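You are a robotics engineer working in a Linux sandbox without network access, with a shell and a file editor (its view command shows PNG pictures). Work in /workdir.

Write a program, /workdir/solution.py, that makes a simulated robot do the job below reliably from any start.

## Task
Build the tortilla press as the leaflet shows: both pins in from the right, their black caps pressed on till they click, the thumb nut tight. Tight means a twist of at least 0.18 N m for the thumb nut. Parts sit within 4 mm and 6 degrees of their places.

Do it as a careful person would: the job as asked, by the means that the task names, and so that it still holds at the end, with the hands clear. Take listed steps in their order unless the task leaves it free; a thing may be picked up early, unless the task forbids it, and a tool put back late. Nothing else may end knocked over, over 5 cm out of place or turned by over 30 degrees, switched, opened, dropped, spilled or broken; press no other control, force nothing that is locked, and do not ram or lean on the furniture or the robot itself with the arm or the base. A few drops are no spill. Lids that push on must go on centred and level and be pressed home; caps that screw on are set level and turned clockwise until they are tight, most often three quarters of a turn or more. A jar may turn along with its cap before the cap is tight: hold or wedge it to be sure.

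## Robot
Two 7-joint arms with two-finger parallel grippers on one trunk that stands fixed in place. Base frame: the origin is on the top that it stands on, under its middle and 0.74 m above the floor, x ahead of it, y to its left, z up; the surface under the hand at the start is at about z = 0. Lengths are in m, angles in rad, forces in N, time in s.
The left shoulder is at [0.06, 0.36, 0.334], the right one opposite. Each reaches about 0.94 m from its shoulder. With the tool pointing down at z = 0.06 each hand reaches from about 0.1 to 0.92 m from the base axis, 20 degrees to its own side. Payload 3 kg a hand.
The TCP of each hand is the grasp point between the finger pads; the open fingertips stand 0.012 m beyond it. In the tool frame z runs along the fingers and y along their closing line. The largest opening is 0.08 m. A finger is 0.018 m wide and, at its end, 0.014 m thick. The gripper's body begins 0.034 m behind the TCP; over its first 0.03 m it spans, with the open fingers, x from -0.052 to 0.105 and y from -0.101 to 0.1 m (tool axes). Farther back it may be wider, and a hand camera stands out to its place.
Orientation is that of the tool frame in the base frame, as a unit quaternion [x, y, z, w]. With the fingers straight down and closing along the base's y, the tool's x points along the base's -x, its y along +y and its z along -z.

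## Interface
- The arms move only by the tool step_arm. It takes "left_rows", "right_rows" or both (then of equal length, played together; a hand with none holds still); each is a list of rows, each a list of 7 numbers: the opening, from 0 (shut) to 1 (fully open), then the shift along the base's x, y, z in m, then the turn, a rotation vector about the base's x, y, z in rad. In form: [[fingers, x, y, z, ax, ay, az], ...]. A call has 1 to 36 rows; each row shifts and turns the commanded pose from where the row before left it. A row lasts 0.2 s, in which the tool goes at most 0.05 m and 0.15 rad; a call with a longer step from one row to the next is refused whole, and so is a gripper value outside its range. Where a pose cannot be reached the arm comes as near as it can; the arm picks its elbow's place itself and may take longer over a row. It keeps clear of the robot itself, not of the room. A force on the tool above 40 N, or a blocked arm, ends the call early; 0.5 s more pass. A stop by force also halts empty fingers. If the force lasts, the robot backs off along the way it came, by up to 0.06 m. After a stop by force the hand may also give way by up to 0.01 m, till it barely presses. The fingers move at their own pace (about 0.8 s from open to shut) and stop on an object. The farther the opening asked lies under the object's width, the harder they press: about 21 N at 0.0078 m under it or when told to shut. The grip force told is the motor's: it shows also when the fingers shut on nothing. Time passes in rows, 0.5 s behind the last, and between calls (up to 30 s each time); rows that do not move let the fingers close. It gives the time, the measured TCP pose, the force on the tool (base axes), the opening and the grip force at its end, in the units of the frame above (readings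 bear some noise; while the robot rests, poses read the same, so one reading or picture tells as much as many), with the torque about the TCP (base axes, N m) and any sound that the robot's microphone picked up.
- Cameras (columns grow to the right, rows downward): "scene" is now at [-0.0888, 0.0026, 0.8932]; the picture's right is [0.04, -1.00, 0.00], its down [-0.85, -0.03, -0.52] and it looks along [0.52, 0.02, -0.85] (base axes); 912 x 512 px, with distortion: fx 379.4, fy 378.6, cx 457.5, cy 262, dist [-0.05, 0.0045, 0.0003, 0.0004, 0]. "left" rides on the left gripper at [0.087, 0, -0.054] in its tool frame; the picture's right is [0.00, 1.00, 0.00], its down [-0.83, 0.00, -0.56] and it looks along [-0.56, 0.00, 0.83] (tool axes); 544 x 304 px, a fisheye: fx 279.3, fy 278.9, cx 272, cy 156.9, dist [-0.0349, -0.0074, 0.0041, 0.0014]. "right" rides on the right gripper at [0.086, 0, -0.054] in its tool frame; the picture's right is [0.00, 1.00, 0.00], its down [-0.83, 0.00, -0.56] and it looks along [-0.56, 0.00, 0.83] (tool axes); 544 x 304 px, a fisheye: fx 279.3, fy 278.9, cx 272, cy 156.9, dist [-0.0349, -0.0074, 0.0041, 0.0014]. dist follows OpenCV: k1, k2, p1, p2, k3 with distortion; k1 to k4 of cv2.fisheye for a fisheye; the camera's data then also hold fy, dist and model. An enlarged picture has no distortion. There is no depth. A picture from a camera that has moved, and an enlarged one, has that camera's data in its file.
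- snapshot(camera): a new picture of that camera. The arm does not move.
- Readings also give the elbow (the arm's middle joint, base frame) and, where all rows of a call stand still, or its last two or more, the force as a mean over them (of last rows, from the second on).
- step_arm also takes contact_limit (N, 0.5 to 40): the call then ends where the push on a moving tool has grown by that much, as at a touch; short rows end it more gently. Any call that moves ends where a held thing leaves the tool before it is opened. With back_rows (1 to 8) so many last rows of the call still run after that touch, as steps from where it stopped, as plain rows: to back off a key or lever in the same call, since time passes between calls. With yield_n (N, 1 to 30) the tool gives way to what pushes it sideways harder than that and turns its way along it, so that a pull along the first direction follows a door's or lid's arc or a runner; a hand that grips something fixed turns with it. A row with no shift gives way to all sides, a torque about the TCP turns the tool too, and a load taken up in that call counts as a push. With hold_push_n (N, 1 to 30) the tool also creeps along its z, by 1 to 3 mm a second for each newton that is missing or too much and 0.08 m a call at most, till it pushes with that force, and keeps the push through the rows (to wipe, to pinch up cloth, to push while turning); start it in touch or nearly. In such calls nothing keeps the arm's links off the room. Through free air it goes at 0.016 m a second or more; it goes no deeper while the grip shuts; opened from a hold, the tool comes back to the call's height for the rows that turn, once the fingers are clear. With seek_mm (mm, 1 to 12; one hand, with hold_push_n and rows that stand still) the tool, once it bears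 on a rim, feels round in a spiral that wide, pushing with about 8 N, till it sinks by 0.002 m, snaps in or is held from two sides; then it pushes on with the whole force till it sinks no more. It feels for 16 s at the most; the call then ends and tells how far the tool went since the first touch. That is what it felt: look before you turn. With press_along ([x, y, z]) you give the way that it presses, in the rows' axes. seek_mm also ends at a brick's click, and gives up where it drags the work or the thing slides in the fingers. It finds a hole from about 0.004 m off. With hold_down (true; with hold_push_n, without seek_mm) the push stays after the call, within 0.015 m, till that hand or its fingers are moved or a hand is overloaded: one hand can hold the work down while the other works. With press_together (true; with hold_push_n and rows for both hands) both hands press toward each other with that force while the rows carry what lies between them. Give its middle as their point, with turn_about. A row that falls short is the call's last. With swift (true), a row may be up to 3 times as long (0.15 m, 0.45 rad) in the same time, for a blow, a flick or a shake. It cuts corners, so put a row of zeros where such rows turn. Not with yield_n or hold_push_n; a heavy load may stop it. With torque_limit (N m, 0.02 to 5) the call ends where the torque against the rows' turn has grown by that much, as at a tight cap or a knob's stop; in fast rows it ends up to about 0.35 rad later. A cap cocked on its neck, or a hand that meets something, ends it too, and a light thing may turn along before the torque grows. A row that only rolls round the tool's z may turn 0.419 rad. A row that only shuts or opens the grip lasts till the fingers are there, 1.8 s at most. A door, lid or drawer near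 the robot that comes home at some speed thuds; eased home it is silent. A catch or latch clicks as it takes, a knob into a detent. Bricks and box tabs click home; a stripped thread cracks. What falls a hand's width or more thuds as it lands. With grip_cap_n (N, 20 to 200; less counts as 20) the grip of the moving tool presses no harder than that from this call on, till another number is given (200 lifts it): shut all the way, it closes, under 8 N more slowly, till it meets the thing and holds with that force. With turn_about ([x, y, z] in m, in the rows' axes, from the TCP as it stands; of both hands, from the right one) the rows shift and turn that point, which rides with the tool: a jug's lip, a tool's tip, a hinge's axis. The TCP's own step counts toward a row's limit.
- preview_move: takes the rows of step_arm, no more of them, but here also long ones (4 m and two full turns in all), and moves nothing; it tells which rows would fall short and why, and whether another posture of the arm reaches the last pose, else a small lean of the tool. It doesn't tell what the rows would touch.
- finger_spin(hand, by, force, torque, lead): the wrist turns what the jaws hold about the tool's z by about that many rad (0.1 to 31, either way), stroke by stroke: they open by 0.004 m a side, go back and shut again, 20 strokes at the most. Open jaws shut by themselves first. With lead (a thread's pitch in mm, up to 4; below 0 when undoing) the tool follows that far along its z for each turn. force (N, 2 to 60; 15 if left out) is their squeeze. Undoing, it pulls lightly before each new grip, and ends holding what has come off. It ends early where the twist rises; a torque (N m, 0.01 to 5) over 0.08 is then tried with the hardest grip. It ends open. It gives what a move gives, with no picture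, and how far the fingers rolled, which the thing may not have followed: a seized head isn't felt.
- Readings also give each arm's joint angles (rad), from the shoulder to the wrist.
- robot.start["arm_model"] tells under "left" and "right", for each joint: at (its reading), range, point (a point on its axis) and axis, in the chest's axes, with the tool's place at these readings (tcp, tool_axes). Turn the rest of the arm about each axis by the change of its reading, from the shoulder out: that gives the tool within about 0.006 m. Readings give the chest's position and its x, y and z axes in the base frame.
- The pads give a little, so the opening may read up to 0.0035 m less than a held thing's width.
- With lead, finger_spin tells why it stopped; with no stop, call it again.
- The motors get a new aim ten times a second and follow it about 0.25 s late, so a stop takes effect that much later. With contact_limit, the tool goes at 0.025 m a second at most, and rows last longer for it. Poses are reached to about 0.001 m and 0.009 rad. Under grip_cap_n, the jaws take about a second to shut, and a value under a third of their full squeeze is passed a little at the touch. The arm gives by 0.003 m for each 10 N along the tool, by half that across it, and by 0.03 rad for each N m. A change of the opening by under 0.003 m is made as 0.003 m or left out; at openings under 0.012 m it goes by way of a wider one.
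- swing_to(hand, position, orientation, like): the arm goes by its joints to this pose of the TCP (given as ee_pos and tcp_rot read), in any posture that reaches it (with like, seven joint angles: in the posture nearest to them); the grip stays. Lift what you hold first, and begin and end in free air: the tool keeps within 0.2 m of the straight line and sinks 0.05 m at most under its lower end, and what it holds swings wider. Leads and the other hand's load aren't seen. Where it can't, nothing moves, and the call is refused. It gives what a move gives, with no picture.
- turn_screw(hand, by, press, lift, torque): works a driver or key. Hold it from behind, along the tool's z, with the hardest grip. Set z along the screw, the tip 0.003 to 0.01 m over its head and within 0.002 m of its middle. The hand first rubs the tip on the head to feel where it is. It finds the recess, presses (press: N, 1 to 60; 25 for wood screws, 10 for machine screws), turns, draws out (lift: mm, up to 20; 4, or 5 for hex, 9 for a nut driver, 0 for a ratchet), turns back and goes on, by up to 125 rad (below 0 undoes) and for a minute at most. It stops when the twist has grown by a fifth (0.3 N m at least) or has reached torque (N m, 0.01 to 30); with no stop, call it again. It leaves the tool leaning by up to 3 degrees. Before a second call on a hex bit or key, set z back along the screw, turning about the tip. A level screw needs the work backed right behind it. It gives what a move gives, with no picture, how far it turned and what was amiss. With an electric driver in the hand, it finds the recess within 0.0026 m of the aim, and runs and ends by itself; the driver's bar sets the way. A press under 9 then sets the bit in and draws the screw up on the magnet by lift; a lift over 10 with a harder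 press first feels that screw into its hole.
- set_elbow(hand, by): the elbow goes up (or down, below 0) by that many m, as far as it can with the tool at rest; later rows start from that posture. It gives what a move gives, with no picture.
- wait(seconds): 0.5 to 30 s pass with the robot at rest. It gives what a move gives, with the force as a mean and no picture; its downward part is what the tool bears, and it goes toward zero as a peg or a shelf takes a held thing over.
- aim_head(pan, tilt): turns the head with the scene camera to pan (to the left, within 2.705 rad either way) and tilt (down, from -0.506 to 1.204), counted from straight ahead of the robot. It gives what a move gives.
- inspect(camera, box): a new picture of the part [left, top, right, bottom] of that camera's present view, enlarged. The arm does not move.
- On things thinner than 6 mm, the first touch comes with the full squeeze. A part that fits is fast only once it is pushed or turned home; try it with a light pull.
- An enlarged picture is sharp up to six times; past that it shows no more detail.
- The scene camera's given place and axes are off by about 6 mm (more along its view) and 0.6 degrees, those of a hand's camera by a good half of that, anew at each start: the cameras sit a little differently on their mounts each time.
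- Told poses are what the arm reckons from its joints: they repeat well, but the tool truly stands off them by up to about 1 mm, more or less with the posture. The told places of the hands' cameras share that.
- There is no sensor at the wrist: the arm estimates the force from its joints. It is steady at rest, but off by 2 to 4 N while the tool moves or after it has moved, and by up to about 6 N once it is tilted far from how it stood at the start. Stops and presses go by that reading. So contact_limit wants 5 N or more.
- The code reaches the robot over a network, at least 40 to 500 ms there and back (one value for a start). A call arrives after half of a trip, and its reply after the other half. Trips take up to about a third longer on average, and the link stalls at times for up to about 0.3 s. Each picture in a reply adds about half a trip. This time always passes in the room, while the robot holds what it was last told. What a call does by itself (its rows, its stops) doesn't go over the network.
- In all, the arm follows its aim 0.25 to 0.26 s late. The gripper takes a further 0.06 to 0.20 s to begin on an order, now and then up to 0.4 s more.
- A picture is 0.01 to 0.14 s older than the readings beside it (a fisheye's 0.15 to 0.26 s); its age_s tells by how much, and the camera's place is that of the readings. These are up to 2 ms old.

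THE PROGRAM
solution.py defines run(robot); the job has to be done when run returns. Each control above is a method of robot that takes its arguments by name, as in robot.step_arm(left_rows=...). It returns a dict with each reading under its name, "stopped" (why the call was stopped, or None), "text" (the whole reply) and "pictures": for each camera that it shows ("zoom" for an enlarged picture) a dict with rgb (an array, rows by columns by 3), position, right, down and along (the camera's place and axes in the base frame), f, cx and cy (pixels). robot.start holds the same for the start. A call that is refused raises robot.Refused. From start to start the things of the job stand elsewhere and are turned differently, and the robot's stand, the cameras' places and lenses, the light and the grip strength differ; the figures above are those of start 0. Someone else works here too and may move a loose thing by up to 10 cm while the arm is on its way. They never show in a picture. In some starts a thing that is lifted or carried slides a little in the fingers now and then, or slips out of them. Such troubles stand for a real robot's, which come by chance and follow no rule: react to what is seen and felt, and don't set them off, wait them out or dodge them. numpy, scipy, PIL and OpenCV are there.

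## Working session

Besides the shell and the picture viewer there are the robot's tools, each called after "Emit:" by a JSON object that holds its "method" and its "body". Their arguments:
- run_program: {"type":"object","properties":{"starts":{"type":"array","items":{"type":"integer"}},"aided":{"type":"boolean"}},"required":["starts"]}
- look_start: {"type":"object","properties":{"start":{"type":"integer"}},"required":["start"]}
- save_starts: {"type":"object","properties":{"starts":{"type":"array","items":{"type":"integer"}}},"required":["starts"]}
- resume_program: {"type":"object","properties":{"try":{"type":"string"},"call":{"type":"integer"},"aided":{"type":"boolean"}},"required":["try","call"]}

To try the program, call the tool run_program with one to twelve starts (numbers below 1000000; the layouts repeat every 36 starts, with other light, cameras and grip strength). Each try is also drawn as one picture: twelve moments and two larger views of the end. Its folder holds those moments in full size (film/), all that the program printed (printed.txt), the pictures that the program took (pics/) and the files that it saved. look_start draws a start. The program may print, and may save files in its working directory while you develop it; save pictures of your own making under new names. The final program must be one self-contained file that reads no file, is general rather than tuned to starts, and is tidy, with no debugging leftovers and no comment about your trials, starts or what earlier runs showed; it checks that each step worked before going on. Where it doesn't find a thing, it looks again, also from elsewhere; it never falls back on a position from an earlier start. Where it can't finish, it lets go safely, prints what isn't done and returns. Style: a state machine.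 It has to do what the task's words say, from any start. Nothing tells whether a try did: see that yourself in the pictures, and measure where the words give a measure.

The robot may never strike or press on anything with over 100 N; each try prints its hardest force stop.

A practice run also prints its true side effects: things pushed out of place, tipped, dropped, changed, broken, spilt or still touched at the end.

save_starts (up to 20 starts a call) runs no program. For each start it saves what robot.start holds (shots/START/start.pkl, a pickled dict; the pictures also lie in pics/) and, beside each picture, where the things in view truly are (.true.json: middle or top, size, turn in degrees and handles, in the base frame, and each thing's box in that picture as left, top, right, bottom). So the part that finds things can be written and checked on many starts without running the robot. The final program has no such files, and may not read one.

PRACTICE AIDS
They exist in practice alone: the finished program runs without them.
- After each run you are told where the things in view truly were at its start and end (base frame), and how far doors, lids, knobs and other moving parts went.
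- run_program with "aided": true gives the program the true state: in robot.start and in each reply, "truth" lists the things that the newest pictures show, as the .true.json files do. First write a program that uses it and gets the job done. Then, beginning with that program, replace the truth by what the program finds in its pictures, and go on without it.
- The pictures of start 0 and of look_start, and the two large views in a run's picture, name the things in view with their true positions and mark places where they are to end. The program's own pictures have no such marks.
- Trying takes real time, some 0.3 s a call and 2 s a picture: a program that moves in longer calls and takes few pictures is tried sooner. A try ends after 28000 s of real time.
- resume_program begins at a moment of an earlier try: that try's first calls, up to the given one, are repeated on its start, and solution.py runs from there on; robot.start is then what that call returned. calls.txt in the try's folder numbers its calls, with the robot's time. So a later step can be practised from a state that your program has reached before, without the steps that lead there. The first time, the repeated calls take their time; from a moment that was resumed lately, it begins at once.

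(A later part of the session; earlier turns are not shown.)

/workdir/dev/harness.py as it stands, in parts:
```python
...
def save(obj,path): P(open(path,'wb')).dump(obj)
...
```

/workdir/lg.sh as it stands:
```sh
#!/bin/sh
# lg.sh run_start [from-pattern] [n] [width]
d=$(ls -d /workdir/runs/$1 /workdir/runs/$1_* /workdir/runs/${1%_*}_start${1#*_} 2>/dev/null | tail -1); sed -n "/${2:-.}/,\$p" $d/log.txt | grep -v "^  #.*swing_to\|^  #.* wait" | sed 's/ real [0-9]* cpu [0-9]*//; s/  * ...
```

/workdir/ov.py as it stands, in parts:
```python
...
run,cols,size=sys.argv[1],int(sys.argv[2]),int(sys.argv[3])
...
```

```bash
cd /workdir && ./lg.sh 045_74 "choose \[left short" 135 170 | grep -v "resight\|l 1r \[0. 0. 0.\]"
```

```text
== #106 choose [left short post]
 plan short post [640.3 -147.1 38. ] 1s right 0.2 g 0.0 (0, 1, 0, 0) pick 0.1/0 place 0.1/0 
== #106 approach [left short post]
 #107 t163 r 1r [0. 0. 0.] -> [381.6 1.1 160.4] F[1. -0.6 -2.3] w41.6 
 #111 t169 r 6r [0.1 0.1 -30. ] -> [640.4 -147. 71.5] F[0.4 0.4 0. ] w41.6 
== #112 grasp [left short post]
 #113 t172 r 4r [0.1 -0.1 -30. ] {'contact_limit': 8} -> [640.7 -146.9 41.5] F[0.7 1.3 0.6] w41.6 
 #114 t174 r 1r [0. 0. 0.] -> [640.7 -146.9 41.5] F[0.7 1.3 0.9] w25.6 G36 
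 #115 t176 r 5r [0. 0. 44.] -> [641. -146.8 85.3] F[0.8 0. -2. ] w0.0 G26 STOP
  5 (right hand): the held thing left the tool; the commanded pose is now the measured one
PRINT Trouble: the right hand fell short:  5 (right hand): the held thing left the tool; the commanded pose is now the measured one
== #115 recover [left short post]
== #115 search [left short post]
 find 3s MISSING ['short post'] leads short post 0.36 [687 -188 12] short post 0.35 [690 -143 13] short post 0.35 [692 -163 17]
 find 12s MISSING ['short post'] leads short post 0.42 [692 -165 18] short post 0.41 [693 -166 19] short post 0.40 [691 -163 16]
 find 7s MISSING ['short post'] leads short post 0.36 [687 -188 12] short post 0.35 [690 -143 13] short post 0.35 [692 -163 17]
 find 4s short post 0.86 [716 -168 12] 
== #132 choose [left short post]
 plan short post [716. -167.6 12.1] 9s right 3.7 g 0.1 (0, 1, 90, 0) pick 0.3/1 place 0.3/0 [500. -20. 44.1]
== #132 approach [left short post]
 #133 t209 r 1r [0. 0. 0.] -> [419.8 -359.5 419.5] F[1.4 0.1 -2.1] w42.2 
 #137 t217 r 6r [-0.4 0.3 -30.1] -> [714.8 -168.2 46.9] F[0.8 -0.4 -0.8] w42.2 
== #138 grasp [left short post]
 #139 t220 r 4r [0. -0.1 -30. ] {'contact_limit': 8} -> [714.8 -168.1 17.1] F[-0.2 -0.7 -1.3] w42.2 
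 #140 t222 r 1r [0. 0. 0.] -> [714.8 -168.1 17. ] F[-0.1 -0.8 -1.3] w25.9 G36 
 #141 t224 r 5r [0. 0. 44.] -> [715.3 -167.6 61.3] F[-1.7 -0.3 -1.3] w25.9 G35 
== #141 carry [left short post]
 load True 0.75 d [-0. 0.2 -0.1] [0. -0. 0.]
== #144 lay_down [left short post]
 load True 0.69 d [0. -0.1 -0. ] [0. -0.1 0.1]
 #146 t230 r 1r [0. -0.1 0. ] -> [499.4 -19.3 93.2] F[0.1 -1.7 -0.1] w25.9 G36 
 #147 t233 r 4r [0. 0. -44.5] {'contact_limit': 8} -> [499.9 -19.7 48.8] F[0.7 -0.6 1.4] w25.9 G36 
 #148 t234 r 1r [0. 0. 0.] -> [499.7 -19.9 48.6] F[0. -0.9 -0.1] w41.9 
 #149 t236 r 7r [-0.3 -0.1 60. ] -> [499.4 -20.2 108.1] F[0.8 -0.8 -0.1] w41.9 
== #149 choose [left short post]
 plan short post [500.4 -19.8 44. ] 1s left 2.0 g 0.5 (0, 1, 60, 0) pick 0.6/30 place 1.0/60 
== #149 approach [left short post]
 #156 t251 l 5r [-14.4 0. -25.7] -> [525.8 -20.1 78.3] F[1.1 -1.1 -2.5] w41.9 
== #157 grasp [left short post]
 #158 t254 l 4r [-14.9 0.1 -25.9] {'contact_limit': 8} -> [510.9 -19.7 52.2] F[2.1 -0.8 -1.8] w41.9 
 #160 t258 l 5r [0. 0. 44.] -> [510.8 -20.1 96.5] F[1.8 -0.8 -3.5] w25.6 G36 
== #160 carry [left short post]
 load True 0.93 d [-0. 0.2 -0.1] [0.3 0. -0.2]
== #164 line_up [left short post]
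 load True 0.85 d [-0.3 -0. -0.4] [-0.1 0.3 0.2]
 register 0.89 9/9 306/340 d [-0.3 0.3 -0.1] [-0. -0. 0.] at [479.8 25. -0. ] head [-0. 0.4 0. ]
 #167 t270 l 6r [-0.3 -0.1 -40.1] -> [582. 100.2 77.4] F[3.3 -3. -3.8] w25.3 G36 
 load True 0.76 d [-0.1 -0.1 -0.1] [0. 0. -0.1]
 register 0.88 10/10 272/309 d [-0.1 0. 0. ] [0. 0. 0.] at [479.7 25. 0. ] head [-0.1 0.4 -0.1]
== #169 insert [left short post]
 #170 t273 l 7r [0. 0. -22.2] {'contact_limit': 8} -> [582.4 100.1 60.6] F[2.9 -2.4 -3.1] w25.3 G36 STOP
  6 (left hand): touch
 #171 t275 l 5r [0. 0. -5.2] {'contact_limit': 12} -> [582.7 100.1 60.6] F[2.8 -2.2 -3.1] w25.3 G36 STOP
  5 (left hand): touch
 #172 t292 l 2r [0. 0. 0.] {'press_along': [0.00014071088787387178, -0.0002876172193171506, -0.9999999487383892], 'hold_push_n': 12, 'seek_mm': 4} -> [573.6 101.3 59.8] F
 the left tool went since the first touch: [-0.009, 0.0012, -0.0007]
PRINT Trouble: the left short post does not go in
== #172 recover [left short post]
 #173 t293 l 2r [8.6 -1. 17.9] -> [580.3 98. 72.2] F[-2.1 -2.7 -4.5] w25.3 G36 
PRINT Trouble: the left hand fell short: None
== #173 recover [left short post]
 #174 t295 l 6r [2.2 2.4 45.6] -> [584.6 101.7 119.2] F[2.8 -3.7 -3.6] w25.3 G36 
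== #174 carry [left short post]
 load True 0.87 d [-0.8 0.1 -0.6] [-0.1 -6.2 0.1]
== #177 line_up [left short post]
 load True 0.87 d [-0. -0.1 0.1] [-0.1 -0.1 0.1]
 register 0.79 7/8 270/340 d [-2.8 0.1 -0. ] [-0. 0. -0.7] at [476.9 25.1 -0. ] head [-0.2 1.6 -0.1]
 #180 t301 l 6r [-2. -1. -40.1] -> [579.9 99.4 77. ] F[2.6 -1.7 -4.6] w25.3 G36 
 load True 0.94 d [-1.9 0.3 1.8] [0.1 1.3 0.1]
 register 0.78 9/10 241/308 d [-0.1 -0.1 0. ] [-0. 0. 0.] at [476.8 25. 0. ] head [-0.3 1.5 -0.1]
 #183 t303 l 5r [0.2 0.5 2.8] -> [580.2 99.5 80. ] F[2.2 -1.9 -4.6] w25.3 G36 
 load True 0.77 d [1.9 0.2 1.2] [0.3 13.3 -0.1]
 register 0.78 8/8 244/312 d [0.2 -0.5 -0. ] [-0. 0. -0.] at [477. 24.5 0. ] head [-0.2 1. -0. ]
 #186 t306 l 6r [0.4 -1.4 0.7] -> [580.2 98.3 81.1] F[0.3 -4. -2.2] w25.3 G36 
== #186 insert [left short post]
 #187 t307 l 7r [0. 0. -22.8] {'contact_limit': 8} -> [580.7 98.9 81.5] F[0.3 -1.8 -2. ] w25.3 G36 STOP
  2 (left hand): touch
 #188 t309 l 12r [0. 0. -23.5] {'contact_limit': 12} -> [580.6 98.4 81.4] F[0. -2.3 -1.9] w25.3 G36 STOP
  3 (left hand): touch
 #189 t318 l 2r [0. 0. 0.] {'press_along': [-0.0001383767778354672, -0.0005380099444366984, -0.9999998456985716], 'hold_push_n': 12, 'seek_mm': 4} -> [575.9 101.6 80.7] F
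 the left tool went since the first touch: [-0.005, 0.0031, -0.0004] |  2 (left hand): it sank and bears again, or is held from two sides; the commanded pose is now the m
PRINT Trouble: the left short post does not go in
== #189 recover [left short post]
 #190 t318 l 1r [4.8 -3.1 0.1] -> [579.8 98.5 80.5] F[-0.2 -0.1 -4.6] w25.3 G36 
 #191 t320 l 5r [1.4 1.9 36.6] -> [581.7 100.7 117.5] F[1.4 -1.2 -3.5] w25.3 G36 
== #191 carry [left short post]
 load True 0.94 d [-3.4 -0.2 0.5] [0.3 -11. -0.2]
== #194 line_up [left short post]
 load True 0.93 d [-0.1 -0.1 -0.1] [0.1 -0. -0.2]
 register 0.81 9/9 276/340 d [-0.7 -0.2 -0. ] [0. -0. 0.3] at [476.2 24.3 -0. ] head [-0.1 0.8 0. ]
 #197 t326 l 6r [-1.1 0.2 -40. ] -> [579.2 99.8 81.9] F[2.6 -1.9 -3.4] w25.3 G36 
 load True 0.93 d [-0.1 0.1 -0. ] [0.1 0. -0. ]
 register 0.78 9/10 246/314 d [-0.5 -0. 0.1] [0. 0. 0.] at [475.8 24.3 0. ] head [-0.3 0.7 -0.1]
 #200 t329 l 5r [-0.4 -0.1 0.1] -> [579.2 99.8 81.9] F[2.8 -2. -3.4] w25.3 G36 
== #200 insert [left short post]
 #201 t330 l 7r [0. 0. -21.8] {'contact_limit': 8} -> [579.6 99.9 78.8] F[3.3 -1.1 -3.6] w25.3 G37 STOP
  3 (left hand): touch
 #202 t331 l 10r [0. 0. -18.] {'contact_limit': 12} -> [579.8 100.2 78.6] F[2.6 -1.2 -2. ] w25.3 G36 STOP
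  3 (left hand): touch
 #203 t343 l 2r [0. 0. 0.] {'press_along': [-0.00017975783674195064, -0.00048321400910971205, -0.9999998670956621], 'hold_push_n': 12, 'seek_mm': 4} -> [577. 103.3 64.6] 
 the left tool went since the first touch: [-0.0023, 0.003, -0.0139] |  2 (left hand): it sank and bears again, or is held from two sides; the commanded pose is now the m
PRINT Trouble: the left short post does not go in
== #203 recover [left short post]
 #204 t344 l 2r [2.1 -3.5 18. ] -> [578.9 99.2 81. ] F[0.3 -3.6 -10. ] w25.3 G36 
 #205 t346 l 5r [1.5 -0.1 39.9] -> [581.4 100.2 122.6] F[4. -2.8 -9.7] w25.3 G36 
== #205 set_aside [left short post]
 stopped (left hand): the held thing left the tool; the commanded pose is now the measured one
PRINT Trouble: the left arm was stopped on its way: stopped (left hand): the held thing left the tool; the commanded pose is now the measured one
== #206 recover [left short post]
== #206 verify [left short post]
 register 0.18 1/10 52/306 d [0. 0.2 -0.1] [0. -0. 0.4] at [475.8 24.5 -0.1] head [0.1 -0. 0.2]
== #208 find_press [left short post]
PRINT The press is not where it was
 register 0.20 [] 61/322 d [-0.7 0.3 0. ] [0. -0. 0.3] at [475.1 24.8 -0.1] head [0.1 -0. 0.1]
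 find 1s base 0.57 [423 51 0] 
== #215 verify [left short post]
 register 0.51 13/36 224/428 d [-2.3 -0.2 0. ] [0. 0. 0.3] at [421.2 50.9 0. ] head [-1.2 0.1 -0.7]
 confirm left short post 0.75 0.83/0.41/0.7 0.73/0.63/0.7 off [1.7 -0.7 3.7] [0.6 0.2 -1.4]
 register 0.54 22/34 211/402 d [0.8 0.6 0.5] [0. -0. -0.3] at [422.1 51.6 0.6] head [-0.9 0.5 -0.4]
 confirm left short post 0.84 0.93/0.60/0.7 0.75/0.65/0.7 off [0.6 -0.5 1.5] [1.1 0.3 -1. ]
== #221 tick_off [left short post]
== #221 choose [right short post]
 plan short post [645.8 -317.3 38. ] 0s right 0.3 g 0.0 (0, 1, 0, 0) pick 0.1/0 place 0.2/0 
== #221 approach [right short post]
 #224 t377 r 1r [0. 0. 0.] -> [419.9 -359.9 419.5] F[0.8 0.4 -0.6] w41.9 
```

```bash
cd /workdir && ./lg.sh 045_74 "INJECT" 60 210 | grep -v "l 1r \[0. 0. 0.\]" | cut -c1-210; ./lg.sh 045_76 "INJECT drop lever" 40 210 | grep -v "l 1r \[0. 0. 0.\]"; ls runs/045_start74/film runs/045_start76/film
```

```text
INJECT drop long pin [585.2 176.3 83.8]
== #294 recover [long pin]
== #294 verify [long pin]
 register 0.54 16/32 421/779 d [-1. 1.2 0.9] [-0.1 -0.1 0.3] at [423. 51. 1.3] head [-0.3 -0.7 0. ]
 confirm left short post 0.88 0.00/0.00/0.0 0.88/0.66/0.7 off [0.7 -0.7 0.1] [0.2 0.2 -0.6]
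 confirm long pin 0.30 0.00/0.00/0.0 0.18/0.29/0.3 off [0.9 -0.4 0.1] [0. 0. 0.]
 register 0.65 311/468 488/762 d [0.9 0.6 -0.2] [-0. 0.1 -0.4] at [423.9 51.6 1.1] head [-1.1 -0.5 0. ]
 confirm left short post 0.80 0.81/0.41/0.5 0.79/0.65/0.5 off [0.2 0.2 -0.8] [0.1 0.3 -1.2]
 confirm long pin 0.20 0.15/0.29/0.2 0.16/0.30/0.3 off [0.4 -0.1 -0.8] [0. 0. 0.]
 register 0.71 217/334 443/601 d [1.6 -0.8 -0.9] [0. 0. 0.] at [425.5 50.8 0.2] head [-1. -1.1 -0.3]
 confirm left short post 0.83 0.83/0.63/0.5 0.00/0.00/0.0 off [-0.7 1.5 -0.1] [0.4 0.2 -1. ]
 confirm long pin 0.20 0.13/0.37/0.2 0.25/0.00/0.1 off [-0.9 0.4 -0. ] [0. 0. 0.]
PRINT The long pin is not seen in its place
== #304 search [long pin]
 resight long pin False 0.81 d [0. 0. 0.] [0. 0. 0.] at [518.8 12.5 43.4] [0.36 0.93 0. ]
 find 0s MISSING ['long pin'] leads long pin 0.22 [620 289 22]
 find 0s MISSING ['long pin'] leads long pin 0.22 [620 289 22]
 find 0s MISSING ['long pin'] leads long pin 0.22 [620 289 22]
 find 4s MISSING ['long pin'] leads long pin 0.36 [444 145 22] long pin 0.36 [620 289 22] long pin 0.34 [448 -108 30]
 find 1s MISSING ['long pin'] leads long pin 0.44 [505 -108 41] long pin 0.42 [571 -115 9] long pin 0.29 [533 -109 30]
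 find 0s MISSING ['long pin'] leads long pin 0.37 [514 -118 20] long pin 0.36 [619 292 22] long pin 0.29 [473 -119 15]
 find 1s MISSING ['long pin'] leads long pin 0.36 [619 292 22] long pin 0.31 [484 -118 33] long pin 0.23 [467 -116 29]
 find 1s MISSING ['long pin'] leads long pin 0.41 [513 -118 11] long pin 0.36 [619 292 22] long pin 0.29 [473 -119 15]
 find 2s MISSING ['long pin'] leads long pin 0.33 [471 153 66] long pin 0.22 [620 289 22]
 find 1s MISSING ['long pin'] leads long pin 0.42 [581 -115 9] long pin 0.30 [574 -113 21] long pin 0.29 [560 -111 28]
 find 2s MISSING ['long pin'] leads long pin 0.30 [562 -111 31] long pin 0.30 [587 -109 35] long pin 0.22 [620 289 22]
 find 2s MISSING ['long pin'] leads long pin 0.42 [581 -115 9] long pin 0.30 [574 -113 21] long pin 0.29 [560 -111 28]
 find 4s MISSING ['long pin'] leads long pin 0.44 [586 190 21] long pin 0.41 [620 289 25] long pin 0.35 [570 152 66]
 find 5s MISSING ['long pin'] leads long pin 0.39 [537 148 14] long pin 0.37 [549 -104 30] long pin 0.36 [514 -105 30]
 find 4s MISSING ['long pin'] leads long pin 0.36 [620 289 22] long pin 0.30 [473 -109 19] long pin 0.30 [571 -104 27]
 find 5s MISSING ['long pin'] leads long pin 0.40 [538 149 13] long pin 0.37 [549 -104 30] long pin 0.36 [514 -105 30]
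 find 9s MISSING ['long pin'] leads long pin 0.59 [812 402 15] long pin 0.36 [620 289 22] long pin 0.34 [514 -113 9]
 find 0s MISSING ['long pin'] leads long pin 0.22 [620 289 22]
 find 0s MISSING ['long pin'] leads long pin 0.22 [620 289 22]
 find 0s MISSING ['long pin'] leads long pin 0.22 [620 289 22]
 find 0s MISSING ['long pin'] leads long pin 0.22 [620 289 22]
 find 0s MISSING ['long pin'] leads long pin 0.36 [204 -486 15] long pin 0.35 [328 -493 8] long pin 0.30 [160 -509 15]
 find 1s MISSING ['long pin'] leads long pin 0.43 [443 -371 8] long pin 0.38 [434 -371 8] long pin 0.36 [547 -366 15]
 find 1s MISSING ['long pin'] leads long pin 0.41 [419 421 8] long pin 0.40 [455 421 9] long pin 0.39 [519 420 11]
 find 0s MISSING ['long pin'] leads long pin 0.38 [444 -371 10] long pin 0.37 [456 -371 15] long pin 0.34 [427 -372 11]
 find 1s MISSING ['long pin'] leads long pin 0.38 [444 -371 10] long pin 0.36 [479 -370 23] long pin 0.34 [443 -371 27]
 find 1s MISSING ['long pin'] leads long pin 0.37 [444 -371 11] long pin 0.37 [456 -371 15] long pin 0.34 [427 -372 11]
 find 1s MISSING ['long pin'] leads long pin 0.22 [620 289 22] long pin 0.21 [670 -126 9]
 find 1s MISSING ['long pin'] leads long pin 0.40 [442 421 21] long pin 0.22 [620 289 22]
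 find 2s MISSING ['long pin'] leads long pin 0.43 [416 421 40] long pin 0.42 [414 421 33] long pin 0.41 [441 421 39]
 find 2s MISSING ['long pin'] leads long pin 0.40 [442 421 23] long pin 0.22 [620 289 22]
 find 1s MISSING ['long pin'] leads long pin 0.26 [704 -490 17] long pin 0.25 [747 -489 11] long pin 0.23 [680 -354 17]
 find 1s MISSING ['long pin'] leads long pin 0.39 [424 421 9] long pin 0.38 [455 421 13] long pin 0.38 [492 421 9]
 find 1s MISSING ['long pin'] leads long pin 0.42 [467 420 60] long pin 0.41 [421 421 39] long pin 0.41 [473 420 41]
 find 1s MISSING ['long pin'] leads long pin 0.39 [423 421 8] long pin 0.38 [455 421 13] long pin 0.38 [492 421 9]
 find 1s MISSING ['long pin'] leads long pin 0.38 [176 -172 10] long pin 0.36 [178 -174 15] long pin 0.34 [165 -172 10]
 find 1s MISSING ['long pin'] leads long pin 0.34 [503 -111 32] long pin 0.33 [464 -112 31] long pin 0.31 [344 -212 13]
 find 1s MISSING ['long pin'] leads long pin 0.37 [620 289 22] long pin 0.30 [650 241 8] long pin 0.29 [769 105 9]
 find 1s MISSING ['long pin'] leads long pin 0.39 [174 242 11] long pin 0.35 [152 209 16] long pin 0.34 [153 241 11]
 find 1s MISSING ['long pin'] leads long pin 0.30 [753 414 11] long pin 0.29 [619 289 22] long pin 0.22 [655 343 8]
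 find 1s MISSING ['long pin'] leads long pin 0.26 [670 -122 17] long pin 0.22 [620 289 22] long pin 0.21 [669 -97 11]
 find 4s MISSING ['long pin'] leads long pin 0.36 [619 289 23] long pin 0.33 [427 149 25] long pin 0.31 [420 148 44]
 find 1s MISSING ['long pin'] leads long pin 0.32 [236 -506 15] long pin 0.29 [233 -488 15] long pin 0.22 [620 289 22]
INJECT drop lever [486.8 24.6 169.1]
== #381 recover [lever]
== #381 verify [lever]
 register 0.71 387/561 476/654 d [-0.5 -0.1 0.3] [0.1 0. 0. ] at [480.3 24.5 0.3] head [0.2 0.5 -0.2]
 confirm lever 0.20 0.13/0.26/0.7 0.32/0.40/0.5 off [0. 0. 0.] [0. 0. 0.]
 register 0.70 498/755 679/920 d [0.7 0.2 -0.3] [-0. -0. 0.1] at [481. 24.7 -0. ] head [0.6 0.6 -0.1]
 confirm lever 0.16 0.19/0.20/1.0 0.14/0.42/1.0 off [0. 0. 0.] [0. 0. 0.]
 register 0.64 404/784 679/921 d [-0.2 0.1 -0.1] [-0.1 0. 0. ] at [480.8 24.8 -0.1] head [0.5 0.7 -0.2]
 confirm lever 0.16 0.15/0.28/1.0 0.14/0.43/1.0 off [0. 0. 0.] [0. 0. 0.]
PRINT The lever is not seen in its place
== #391 search [lever]
 resight lever False 0.91 d [0. 0. 0.] [0. 0. 0.] at [486.3 24.5 99.3] [-0. -0. 1.]
 find 0s MISSING ['lever'] leads
 find 4s MISSING ['lever'] leads lever 0.33 [436 -15 102] lever 0.33 [432 -25 91] lever 0.31 [428 -14 104]
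 find 0s MISSING ['lever'] leads
 find 9s MISSING ['lever'] leads lever 0.31 [461 109 43]
 find 6s MISSING ['lever'] leads lever 0.50 [614 -77 63] lever 0.48 [572 -83 58] lever 0.47 [623 -69 42]
 find 1s MISSING ['lever'] leads lever 0.27 [615 -77 63]
 find 35s MISSING ['lever'] leads lever 0.27 [615 -77 63]
 find 0s MISSING ['lever'] leads lever 0.27 [615 -77 63]
 find 2s MISSING ['lever'] leads lever 0.43 [354 121 49] lever 0.39 [363 80 43] lever 0.26 [308 63 38]
 find 1s MISSING ['lever'] leads lever 0.28 [586 -107 38] lever 0.27 [571 -83 57] lever 0.26 [578 -108 31]
 find 40s MISSING ['lever'] leads lever 0.37 [565 -109 12] lever 0.35 [578 -79 103] lever 0.34 [600 -74 85]
 find 2s MISSING ['lever'] leads lever 0.28 [586 -107 38] lever 0.27 [571 -83 57] lever 0.26 [578 -108 31]
 find 2s MISSING ['lever'] leads lever 0.41 [316 -40 17] lever 0.35 [310 -59 11]
 find 5s MISSING ['lever'] leads
 find 531s MISSING ['lever'] leads lever 0.39 [456 110 44] lever 0.36 [478 127 20] lever 0.31 [467 126 19]
 find 5s MISSING ['lever'] leads
 find 12s MISSING ['lever'] leads lever 0.28 [486 125 9]
 find 2s MISSING ['lever'] leads lever 0.32 [295 486 18] lever 0.25 [242 431 16] lever 0.24 [181 406 15]
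 find 2s MISSING ['lever'] leads lever 0.36 [284 -464 16] lever 0.33 [233 -440 14] lever 0.33 [240 -396 16]
 find 3s MISSING ['lever'] leads lever 0.35 [652 -395 42] lever 0.34 [648 -409 44] lever 0.34 [624 -396 17]
 find 2s MISSING ['lever'] leads lever 0.32 [731 437 20] lever 0.30 [692 337 11] lever 0.30 [673 443 13]
 find 1s MISSING ['lever'] leads lever 0.30 [311 274 11] lever 0.28 [310 336 11] lever 0.27 [308 337 18]
 find 2s MISSING ['lever'] leads lever 0.22 [505 438 11] lever 0.21 [538 438 11] lever 0.21 [583 438 10]
 find 1s MISSING ['lever'] leads lever 0.36 [311 -281 17] lever 0.32 [303 -240 19] lever 0.30 [233 -227 17]
 find 2s MISSING ['lever'] leads lever 0.30 [691 -122 17] lever 0.29 [687 -128 17] lever 0.29 [726 -119 18]
 find 1s MISSING ['lever'] leads lever 0.27 [518 -397 12] lever 0.26 [449 -394 11] lever 0.25 [336 -459 9]
runs/045_start74/film:
00_0s.png
01_43s.png
02_124s.png
03_176s.png
04_292s.png
05_402s.png
06_626s.png
07_860s.png
08_1063s.png
09_1245s.png
10_1552s.png
11_1801s.png

runs/045_start76/film:
00_0s.png
01_51s.png
02_112s.png
03_184s.png
04_319s.png
05_510s.png
06_704s.png
07_1017s.png
08_1266s.png
09_1605s.png
10_1894s.png
11_2264s.png
```

```bash
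cd /workdir && cat src/40_find.py
```

```text
# ---------------------------------------------------------------- finding things

TONE_SPREAD = np.array([0.085, 0.085, 0.45], np.float32)
DIRECTIONS, GUESSES = 8, 25
SURE, LIKELY, PLAIN, FAINT = 0.68, 0.6, 0.5, 0.4
LOCKED = 1e-5
TABLE = (0.12, -0.5), (0.82, 0.54)


def tones(colours):
    """Redness, blueness and brightness of colours, on log scales."""
    logs = np.log(colours)
    return np.stack([logs[..., 0] - logs[..., 1], logs[..., 2] - logs[..., 1], logs.mean(-1)], -1)


def likeness(measured, tone):
    if tone is None:
        return np.ones(measured.shape[:-1])
    tone = np.float32(tone)
    misfit = (measured - tone) / np.maximum(TONE_SPREAD, 0.35 * np.abs(tone))
    return np.exp(-0.5 * np.einsum('...i,...i', misfit, misfit))


def tones_at(view, points):
    return tones(view.colours(view.project(points)[:, None], 2)[:, 0])


def in_sight(view, points, screen):
    """Which of the points the view shows."""
    seen = view.contains(view.project(points))
    seen[seen] = ~Solids.join([screen, view.screen]).hide(points[seen], view.eye)
    return seen


def accounted_for(view, pixels, normals, things):
    """Which of these bits of edge in the view lie on an edge of one of the things."""
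    taken = np.zeros(len(pixels), bool)
    for thing in things:
        traced = trace(view, thing, Solids())
        apart = (pixels[:, None] - view.project(apply(thing.pose, traced.points))) / view.scale(thing.position)
        taken |= ((np.abs((apart * traced.normals).sum(2)) < 1.2 * MM) & (np.linalg.norm(apart, axis=2) < 6 * MM)
                  & (np.abs(normals @ traced.normals.T) > 0.9)).any(1)
    return taken


def edges_found(thing, view, screen, tolerance=0.6 * MM, rivals=None):
    """How many of the thing's edge points the view bears out, and how many it should show.
    If rivals are given, the edges have to be its own, and to be there on all its sides."""
    traced = trace(view, thing, Solids.join([screen, view.screen]))
    if len(traced.points) < 8:
        return 0, 0
    points = apply(thing.pose, traced.points)
    pixels, span = view.project(points), max(tolerance * view.scale(points.mean(0)), 1.2)
    offsets, strengths = find_edges(view, pixels, traced.normals, 2 * span)
    marks, weights = strengths * np.exp(-0.5 * (offsets / span) ** 2), np.where(traced.outer, 1, 0.5)
    if rivals is None:
        return marks @ weights, weights.sum()
    marks[accounted_for(view, pixels + offsets[:, None] * traced.normals, traced.normals, rivals)] *= 0.35
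    facings = traced.normals @ (1, 1j)
    sides = (np.round((np.angle(facings) - np.angle(facings ** 2 @ traced.outer) / 2) * 2 / np.pi) % 4).astype(int)
    found, expected = np.bincount(sides, marks * weights), np.bincount(sides, weights)
    return np.average(np.cbrt(found / (expected + 1e-6)), weights=expected ** 0.5) ** 3 * weights.sum(), weights.sum()


def support(thing, views, screen, tolerance=0.6 * MM, rivals=None):
    """How well the views bear out a thing's pose: the share of its edges that are there, the share of its
    body that has its colour, and from how many standpoints it is wholly seen."""
    edges, colours, shares = [], [], Counter()
    core = apply(thing.pose, thing.shape.core)
    for view in views:
        seen = in_sight(view, core, screen)
        found, expected = edges_found(thing, view, screen, tolerance, rivals)
        if seen.any() and expected:
            edges.append(seen.mean() * found / expected)
            colours.append(seen.mean() * likeness(tones_at(view, core[seen]) - view.white, thing.kind.tone).mean())
            shares[id(view.stance)] += seen.mean()
    total = max(shares.total(), 1e-6)
    return sum(edges) / total, sum(colours) / total, sum(min(share, 1) for share in shares.values())


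class Chart:
    """The views from one standpoint, laid flat on the table like a map."""

    PITCH = 1.25 * MM

    def __init__(self, views, low, high):
        self.eye, self.white, self.screen = views[0].eye, views[0].white, views[0].screen
        self.low, self.size = low, np.ceil((high - low) / self.PITCH).astype(int)
        image = np.full((*self.size[::-1], 3), 60, np.float32)
        shown = np.zeros(self.size[::-1], np.uint8)
        for view in sorted(views, key=lambda v: v.f):
            lens = np.array([[view.f, 0, view.centre[0]], [0, view.f, view.centre[1]], [0, 0, 1]])
            ground = np.array([self.PITCH * X, self.PITCH * Y, np.r_[low, 0] - view.eye]).T
            warp = partial(cv2.warpPerspective, M=lens @ view.pose[:3, :3].T @ ground, dsize=tuple(self.size),
                           flags=cv2.INTER_LINEAR | cv2.WARP_INVERSE_MAP, borderMode=cv2.BORDER_TRANSPARENT)
            warp(cv2.GaussianBlur(view.rgb.astype(np.float32), (5, 5), 1) + BLACK_LEVEL, dst=image)
            warp(np.ones(view.size[::-1], np.uint8), dst=shown)
        self.shown = cv2.erode(shown, np.ones((5, 5)), borderValue=0) > 0
        self.tones = (tones(cv2.blur(image, (3, 3))) - self.white).astype(np.float32)
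        mixed = cv2.transform(np.log(image), TONES.T)
        across, down = (cv2.Sobel(mixed, -1, *order, scale=0.25) for order in ((1, 0), (0, 1)))
        total = np.ones((1, 3), np.float32)
        xx, xy, yy = (cv2.transform(a * b, total) for a, b in ((across, across), (across, down), (down, down)))
        strength = (xx + yy) / (xx + yy + (2 * EDGE_CONTRAST) ** 2) * self.shown * 255
        direction = np.round(np.arctan2(2 * xy, xx - yy) / (2 * np.pi) * DIRECTIONS).astype(np.int8) % DIRECTIONS
        sharp = [(strength * (direction == k)).astype(np.uint8) for k in range(DIRECTIONS)]
        self.edges = [np.maximum(sharp[k], np.maximum(sharp[k - 1], sharp[(k + 1) % DIRECTIONS]) // 4 * 3)
                      for k in range(DIRECTIONS)]

    def cells(self, points):
        """Where points appear on the chart."""
        flat = self.eye[:2] + (points[..., :2] - self.eye[:2]) * self.eye[2] / (self.eye[2] - points[..., 2:])
        return (flat - self.low) / self.PITCH

    def indices(self, points):
        cells = np.clip(np.round(self.cells(points)), 0, self.size - 1).astype(np.int32)
        return cells[..., 0] + cells[..., 1] * self.size[0]

    def outlines(self, things):
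        return [cv2.convexHull(np.round(self.cells(apply(thing.pose, hull))).astype(np.int32))
                for thing in things for hull in thing.shape.hulls]

    def unexplained(self, things):
        """The part of the chart that is shown and isn't taken up by these things."""
        mask = self.shown.astype(np.uint8)
        for outline in self.outlines(things):
            cv2.fillConvexPoly(mask, outline, 0)
        return mask

    def prepare(self, kind, step, known):
        """Lay out what the search for that kind looks up: edges by direction, then its colour.
        The outlines of known things count for less."""
        spread = np.ones((max(int(step / self.PITCH) | 1, 3),) * 2, np.uint8)
        colour = (255 * likeness(self.tones, kind.tone) * self.shown).astype(np.uint8)
        fading = cv2.polylines(np.zeros(colour.shape, np.uint8), self.outlines(known), True, 1, 2)
        self.maps = np.stack([cv2.dilate(e >> fading, spread) for e in self.edges] + [colour])

    def hints(self, kind, places, things):
        """How much each place looks like such a thing, by its colour and by edges near it."""
        width = 2 * int(1.3 * kind.shape.solids.halves[0].min() / self.PITCH) + 5
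        free = self.unexplained([thing for thing in things if thing.kind.holds])
        busy = cv2.dilate(np.max(self.edges, 0) * free, np.ones((width, width), np.uint8))
        indices = self.indices(places)
        return np.minimum(self.maps[-1].take(indices) * 2.0, busy.take(indices)) * free.take(indices) / 255

    def scores(self, kind, places, rotations, thorough):
        """How well such a thing would match in each turn (rows) at each place (columns)."""
        middle, indices = places.mean(0), self.indices(places)[:, None]
        scores = []
        for rotation in rotations:
            pose = frame(middle, rotation)
            if not (thorough and scores):
                eye = apply(inverse(pose), self.eye)
                local, tangents, _ = kind.shape.outline(eye)
                keep = np.arange(0, len(local), max(1, len(local) // (140 if thorough else 36)))
                if thorough:
                    lifted = local[keep] + 0.4 * MM * unit(eye - local[keep])
                    keep = keep[~kind.shape.solids.grown(-0.15 * MM).hide(lifted, eye)]
                local = np.concatenate([local[keep], local[keep] + MM * tangents[keep], kind.shape.core[::2], [0 * Z]])
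            cells = self.cells(apply(pose, local))
            edge, ahead, core = np.split(cells[:-1] - cells[-1], [len(keep), 2 * len(keep)])
            layers = np.round((np.arctan2(*(ahead - edge).T[::-1]) / np.pi + 0.5) * DIRECTIONS) % DIRECTIONS
            layers = np.r_[layers, np.full(len(core), DIRECTIONS)]
            columns, rows = np.round(np.concatenate([edge, core])).T
            offsets = (columns + (rows + layers * self.size[1]) * self.size[0]).astype(np.int32)
            weights = np.repeat(np.float32([0.7 / len(edge), 0.3 / len(core)]) / 255, [len(edge), len(core)])
            scores.append(self.maps.take(indices + offsets, mode='clip') @ weights)
        return np.array(scores)


def likeliest_first(guesses):
    return sorted(guesses, key=lambda guess: -guess[0])


class Search:
    """Looks for things in a set of views, within a part of the table: for those that rest flat, or else `leaning`.
    `tips` are poses that are tried in any case."""

    def __init__(self, world, views, low=TABLE[0], high=TABLE[1], doubt=LOCKED, leaning=False, tips=()):
        self.world, self.views, self.low, self.high = world, views, np.array(low), np.array(high)
        self.doubt, self.leaning, self.tips = doubt, leaning, tips

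    @cached_property
    def charts(self):
        standpoints = {}
        for view in self.views:
            standpoints.setdefault(id(view.stance), []).append(view)
        return [Chart(group, self.low - 0.17, self.high + 0.17) for group in standpoints.values()]

    def places(self, kind, up):
        """Where the middle of such a thing could be, resting on the table or on what is known."""
        xs, ys = (np.arange(a, b, kind.step) for a, b in zip(self.low, self.high))
        grid = np.stack([*np.meshgrid(xs, ys), np.zeros((len(ys), len(xs)))], -1)
        heights = np.zeros(grid.shape[:2], int)
        for thing in self.world.things:
            if kind.holds:
                for pose, half in zip(thing.solids.poses, thing.solids.halves):
                    inside = (np.abs((grid - pose[:3, 3]) @ pose[:3, :2]) < half[:2]).all(-1)
                    if pose[2, 2] > 0.99:
                        heights[inside] = np.maximum(heights[inside], round((pose[2, 3] + half[2]) / (2 * MM)))
        width = 2 * int(0.7 * kind.radius / kind.step) + 1
        places = []
        if self.doubt > MM:
            return np.concatenate([grid.reshape(-1, 3) + Z * self.doubt * k for k in (-1.5, 0, 1.5)])
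        for level in np.unique(heights[heights < 30]):
            near = cv2.dilate((heights == level).astype(np.uint8), np.ones((width, width), np.uint8)) > 0
            lift = kind.resting(up, Z * 2 * MM * level, 0)[:3, 3]
            places.append(grid[(near | self.leaning) & (heights * 2 * MM <= lift[2] + MM)] + lift)
        return np.concatenate(places)

    def guesses(self, kind):
        """Rough poses for such a thing, the likeliest first."""
        known = self.world.things if kind is DOWEL else []
        for chart in self.charts:
            chart.prepare(kind, kind.step, known)
        rough = [(score - 0.004 * rank, pose) for up in (kind.leans if self.leaning else kind.rests)
                 for rank, (score, pose) in enumerate(likeliest_first(self.scan(kind, up)))]
        for chart in self.charts:
            chart.prepare(kind, kind.step / 3, known)
        fine = likeliest_first(self.sharpen(kind, pose) for _, pose in likeliest_first(rough)[:GUESSES])
        distinct = []
        for _, pose in fine:
            if all(np.abs(step_between(pose, other) / np.repeat([kind.step, 0.3], 3)).max() > 1 for other in distinct):
                distinct.append(pose)
        return distinct

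    def seen_from(self, kind, places):
        """For each chart (rows), whether it shows each place."""
        seen = np.array([chart.shown.take(chart.indices(places)) for chart in self.charts])
        if kind.holds:
            screen = self.world.screen()
            seen &= [~Solids.join([screen, chart.screen]).hide(places, chart.eye) for chart in self.charts]
        return seen

    def scores(self, kind, places, rotations, seen, thorough=False):
        scores = np.zeros((len(rotations), len(places)), np.float32)
        for chart, shown in zip(self.charts, seen):
            if shown.any():
                scores[:, shown] += chart.scores(kind, places[shown], rotations, thorough)
        return scores / (seen.sum(0) + 0.3)

    def scan(self, kind, up):
        """The best poses, with their scores, among all places and all turns about the upright."""
        flat = kind.corners - np.outer(kind.corners @ up, up)
        count = int(np.ceil(2 * np.pi * np.linalg.norm(flat, axis=1).max() / (1.5 * kind.step)))
        yaws = np.arange(1 if kind.turned and up[2] else count) * 2 * np.pi / count
        if any(abs(up @ twin[:3, :3] @ up - 1) < 1e-6 for twin in kind.twins[1:]):
            yaws = yaws[yaws < np.pi]
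        rotations = [kind.resting(up, 0 * Z, yaw)[:3, :3] for yaw in yaws]
        places = self.places(kind, up)
        hints = np.array([chart.hints(kind, places, self.world.things) if kind.holds else np.ones(len(places))
                          for chart in self.charts])
        places, hints = places[hints.max(0) > 0.5], hints[:, hints.max(0) > 0.5]
        tile = np.clip(0.8 * kind.step / np.ptp(kind.corners @ up), 0.05, 0.3) if kind.holds else 0.3
        tiles = np.round(places / (tile, tile, 0.02)) @ (1, 100, 10000)
        for label in np.unique(tiles):
            group = places[tiles == label]
            seen = self.seen_from(kind, group)
            keep = (hints[:, tiles == label] * seen).sum(0) > 0.5 * np.maximum(seen.sum(0), 1)
            scores = self.scores(kind, group[keep], rotations, seen[:, keep])
            for _ in range(3):
                if scores.max(initial=0) > 0.2:
                    turned, i = np.unravel_index(scores.argmax(), scores.shape)
                    yield scores[turned, i], frame(group[keep][i], rotations[turned])
                    scores[:, np.linalg.norm(group[keep, :2] - group[keep][i, :2], axis=1) < 3 * kind.step] = 0

    def sharpen(self, kind, pose):
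        """The best pose close to a rough one, with its score."""
        offsets = np.arange(-4, 5) * kind.step / 3
        lowest = apply(pose, kind.corners)[:, 2].min()
        lifts = [k * 6 * MM for k in (0, -1, -2, 1) if k == 0 or kind.holds and lowest + k * 6 * MM > -MM]
        places = pose[:3, 3] + np.stack(np.meshgrid(offsets, offsets, lifts), -1).reshape(-1, 3)
        yaws = [0] if kind.turned and abs(pose[2, 2]) > 0.9 else offsets[[4, 1, 2, 3, 5, 6, 7]] * 1.3 / kind.radius
        rotations = [turn(Z * yaw) @ pose[:3, :3] for yaw in yaws]
        seen = self.seen_from(kind, pose[None, :3, 3]).repeat(len(places), 1)
        scores = self.scores(kind, places, rotations, seen, True)
        turned, i = np.unravel_index(scores.argmax(), scores.shape)
        return scores[turned, i], frame(places[i], rotations[turned])

    def settle(self, kind, pose, reach=None, limber=1):
        """Fit such a thing from that pose on; gives it with its score."""
        screen = self.world.solids()
        thing = Thing(kind, pose)
        views = choose_views(self.views, thing, screen)
        matches, reach = [Match(view, thing) for view in views], reach or 0.5 * kind.step + 2 * MM
        thing.believe((0.02, 0.02, self.doubt), (self.doubt, self.doubt, 10 * DEG))
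        fit(matches, [thing], screen, reach * np.array([1, 0.7]))
        if kind.holds:
            thing.believe(3 * MM, limber * 12 * DEG * min(1, 25 * MM / kind.radius))
        fit(matches, [thing], screen, reach * np.array([0.6, 0.4, 0.28, 0.2]))
        return self.rated(thing)

    def rated(self, thing):
        world, kind = self.world, thing.kind
        screen = world.screen() if kind.holds else world.solids()
        rivals = [other for other in world.things if other.solids.distances(thing.position[None]).min() < 0.06]
        edges, colour, worth = support(thing, choose_views(self.views, thing, screen), screen,
                                       max(MM, 0.009 * kind.radius), rivals if kind is DOWEL else None)
        thing.score = edges * min(1, 0.5 + colour) * min(1, 0.6 + 0.25 * worth)
        if kind.holds:
            core = apply(thing.pose, thing.shape.core)
            clash = (world.solids().distances(core).min(0) < -MM) | (core[:, 2] < -MM)
            seated = any(np.linalg.norm(seat[:3, 3] - thing.position) < 4 * MM for seat in world.seats(kind))
            thing.score += 0.22 * seated - world.distrust(thing)
            thing.score *= clash.mean() <= (0.55 if seated else 0)
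        return thing

    def polished(self, thing):
        """The best fit among the thing, its look-alikes and some leaning poses."""
        kind, best = thing.kind, thing
        others = [thing.pose @ alike for alike in kind.lookalikes]
        if kind.holds and thing.score < SURE:
            others += [nudged(thing.pose, np.r_[0, 0, MM, 22 * DEG * axis]) for axis in (X, Y, -X, -Y)]
        for pose in others:
            other = self.settle(kind, pose, limber=2)
            best = other if other.score > best.score else best
        again = self.settle(kind, best.pose, 2 * MM, limber=2)
        return again if again.score > best.score - 0.03 else best

    def candidates(self, kind):
        """Fitted poses for such a thing: in the seats that are made for it, and wherever else it seems to be."""
        seats = [*self.world.seats(kind), *self.tips]
        found = [self.settle(kind, seat, 2 * MM) for seat in seats]
        if sum(thing.score > SURE for thing in found) < self.wanted.count(kind):
            for pose in self.guesses(kind):
                found.append(self.settle(kind, pose))
                sure = [thing.position for thing in found if thing.score > SURE]
                apart = sum(all(np.linalg.norm(p - q) > 10 * MM for q in sure[:i]) for i, p in enumerate(sure))
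                if len(found) >= len(seats) + (3 if apart >= self.wanted.count(kind) else 14 if kind.holds else 4):
                    break
        return found

    def find(self, kinds, least=SURE):
        """Look for these things and add to the world those that score that much; gives the kinds that weren't
        found. The candidates that are left over stay in `leads`."""
        self.wanted, self.leads = list(kinds), []
        for kind in dict.fromkeys(kinds):
            self.leads = self.accept(self.leads + self.candidates(kind), SURE)
        self.leads = self.accept(self.leads, least)
        return self.wanted

    def accept(self, pool, least):
        """Take the best candidates into the world, as far as they score that much; gives the others."""
        while pool := sorted((c for c in pool if c.kind in self.wanted and c.score > 0.2), key=lambda c: c.score):
            best = pool[-1]
            if best.score < least - 0.2:
                break
            if not best.fitted:
                pool[-1] = self.polished(best)
                pool[-1].fitted = True
            elif best.score < least:
                break
            else:
                self.world.things.append(best)
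                self.wanted.remove(best.kind)
                reach = best.kind.radius + 0.03
                pool = [self.rated(c) if np.linalg.norm(c.position - best.position) < reach + c.kind.radius else c
                        for c in pool[:-1]]
        return pool


def choose_views(views, thing, screen):
    """From each standpoint the view that shows the most of the thing; for a large one, all that show it."""
    core = apply(thing.pose, thing.shape.core)
    best = {}
    for view in views:
        share = view.contains(view.project(core), 6).mean()
        key = id(view.stance) if thing.kind.radius < 0.07 else id(view)
        if share > 0.2 and (share, view.f) > best.get(key, (0, 0))[:2]:
            best[key] = share, view.f, view
    return [view for _, _, view in best.values() if in_sight(view, core, screen).mean() > 0.2]


def sight_base(views, low, high):
    """Where the press base seems to be to a camera whose seat isn't known yet; None if it isn't seen."""
    search = Search(World(), views, low, high, doubt=8 * MM)
    fits = [search.settle(BASE, shifted(pose, share * (views[0].eye - pose[:3, 3])))
            for pose in search.guesses(BASE)[:4] for share in (-0.01, 0, 0.01)]
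    best = max(fits, key=lambda thing: thing.score, default=None)
    return search.polished(best) if best and best.score > PLAIN else None


def calibrate(views, fixtures, reaches, sightings=()):
    """Adjust the cameras' seats and the places of flat fixtures until all views agree.

    `sightings` tell for some views where they showed the first fixture; the fit starts from there."""
    for thing in fixtures:
        thing.pose = thing.kind.resting(Z, thing.position * (1, 1, 0), np.arctan2(*thing.pose[1::-1, 0]))
        thing.believe((0.02, 0.02, 0.1 * MM), (0.02 * DEG, 0.02 * DEG, 2 * DEG))
    for view, seen in sightings:
        change = fixtures[0].pose @ inverse(seen)
        view.stance.pose = frame(view.stance.position + apply(change, view.eye) - view.eye,
                                 change[:3, :3] @ view.stance.pose[:3, :3])
    matches = [Match(view, thing) for thing in fixtures for view in choose_views(views, thing, Solids())]
    free = {id(e): e for view, thing in matches for e in (thing, view.mount, view.stance)}
    fit(matches, list(free.values()), Solids(), np.array(reaches) * MM)


def take_white(views, base):
    """Note the tone in which each camera shows the top of the press base."""
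    points = apply(base.pose, np.mgrid[-80:81:20, -60:61:20, 33:34].reshape(3, -1).T * MM)
    for white in {id(view.white): view.white for view in views}.values():
        samples = [tones_at(view, points[seen]) for view in views if view.white is white
                   for seen in [in_sight(view, points, Solids())] if seen.any()]
        if samples:
            white[:] = np.median(np.concatenate(samples), 0)
```

```bash
cd /workdir && ls runs/045_start74/ov | sed -n '/029[5-9]/,/031[0-9]/p' | tr '\n' ' '; echo; ls runs/045_start76/ov | sed -n '/038[0-9]/,/040[0-9]/p' | tr '\n' ' '; cat ov.py | head -30
```

```text
0296_conf.jpg 0296_head.jpg 0296_reg.jpg 0300_conf.jpg 0300_head.jpg 0300_reg.jpg 0304_conf.jpg 0304_head.jpg 0304_reg.jpg 0310_find0.jpg 
0383_conf.jpg 0383_head.jpg 0383_reg.jpg 0387_conf.jpg 0387_head.jpg 0387_reg.jpg 0391_conf.jpg 0391_head.jpg 0391_reg.jpg 0397_find0.jpg 0397_find1.jpg 0397_see.jpg 0408_find0.jpg import sys,glob
from PIL import Image, ImageDraw
run,cols,size=sys.argv[1],int(sys.argv[2]),int(sys.argv[3])
d=sorted(glob.glob("/workdir/runs/"+(run.replace("_","_start") if "_" in run else run+"*")))[-1]
fs=[]
for a in sys.argv[4:]:
    if a[0]=='p': fs+=sorted(glob.glob(f'{d}/pics/{int(a[1:]):03}_*.png'))
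    elif a[0]=='f': fs+=sorted(glob.glob(f'{d}/film/{a[1:]}*'))
    else:
        n,_,t=a.partition('_'); fs+=sorted(glob.glob(f'{d}/ov/{int(n):04}_{t}*'))
ims=[Image.open(f).convert('RGB') for f in fs]
h=max(int(size*i.size[1]/i.size[0]) for i in ims)
im=Image.new('RGB',(cols*size,h*((len(fs)+cols-1)//cols)))
for i,(a,f) in enumerate(zip(ims,fs)):
    a=a.resize((size,int(size*a.size[1]/a.size[0])),Image.LANCZOS)
    if '/pics/' in f: a=a.point(lambda v:int(255*(v/255)**.7))
    ImageDraw.Draw(a).text((3,3),f.split('/')[-1][:-4],fill='yellow')
    im.paste(a,(size*(i%cols),h*(i//cols)))
im.save('/workdir/v/a.png'); print(im.size,[i.size for i in ims])
```

```bash
cd /workdir && python3 ov.py 045_74 2 600 296_head 300_head >/dev/null && cp v/a.png v/b.png && python3 ov.py 045_76 2 600 383_head 387_reg >/dev/null && python3 -c "
from PIL import Image
a,b=Image.open('/workdir/v/b.png'),Image.open('/workdir/v/a.png')
c=Image.new('RGB',(1200,a.size[1]+b.size[1])); c.paste(a,(0,0)); c.paste(b,(0,a.size[1])); c.save('/workdir/v/a.png'); print(c.size)"
```

```text
(1200, 938)
```

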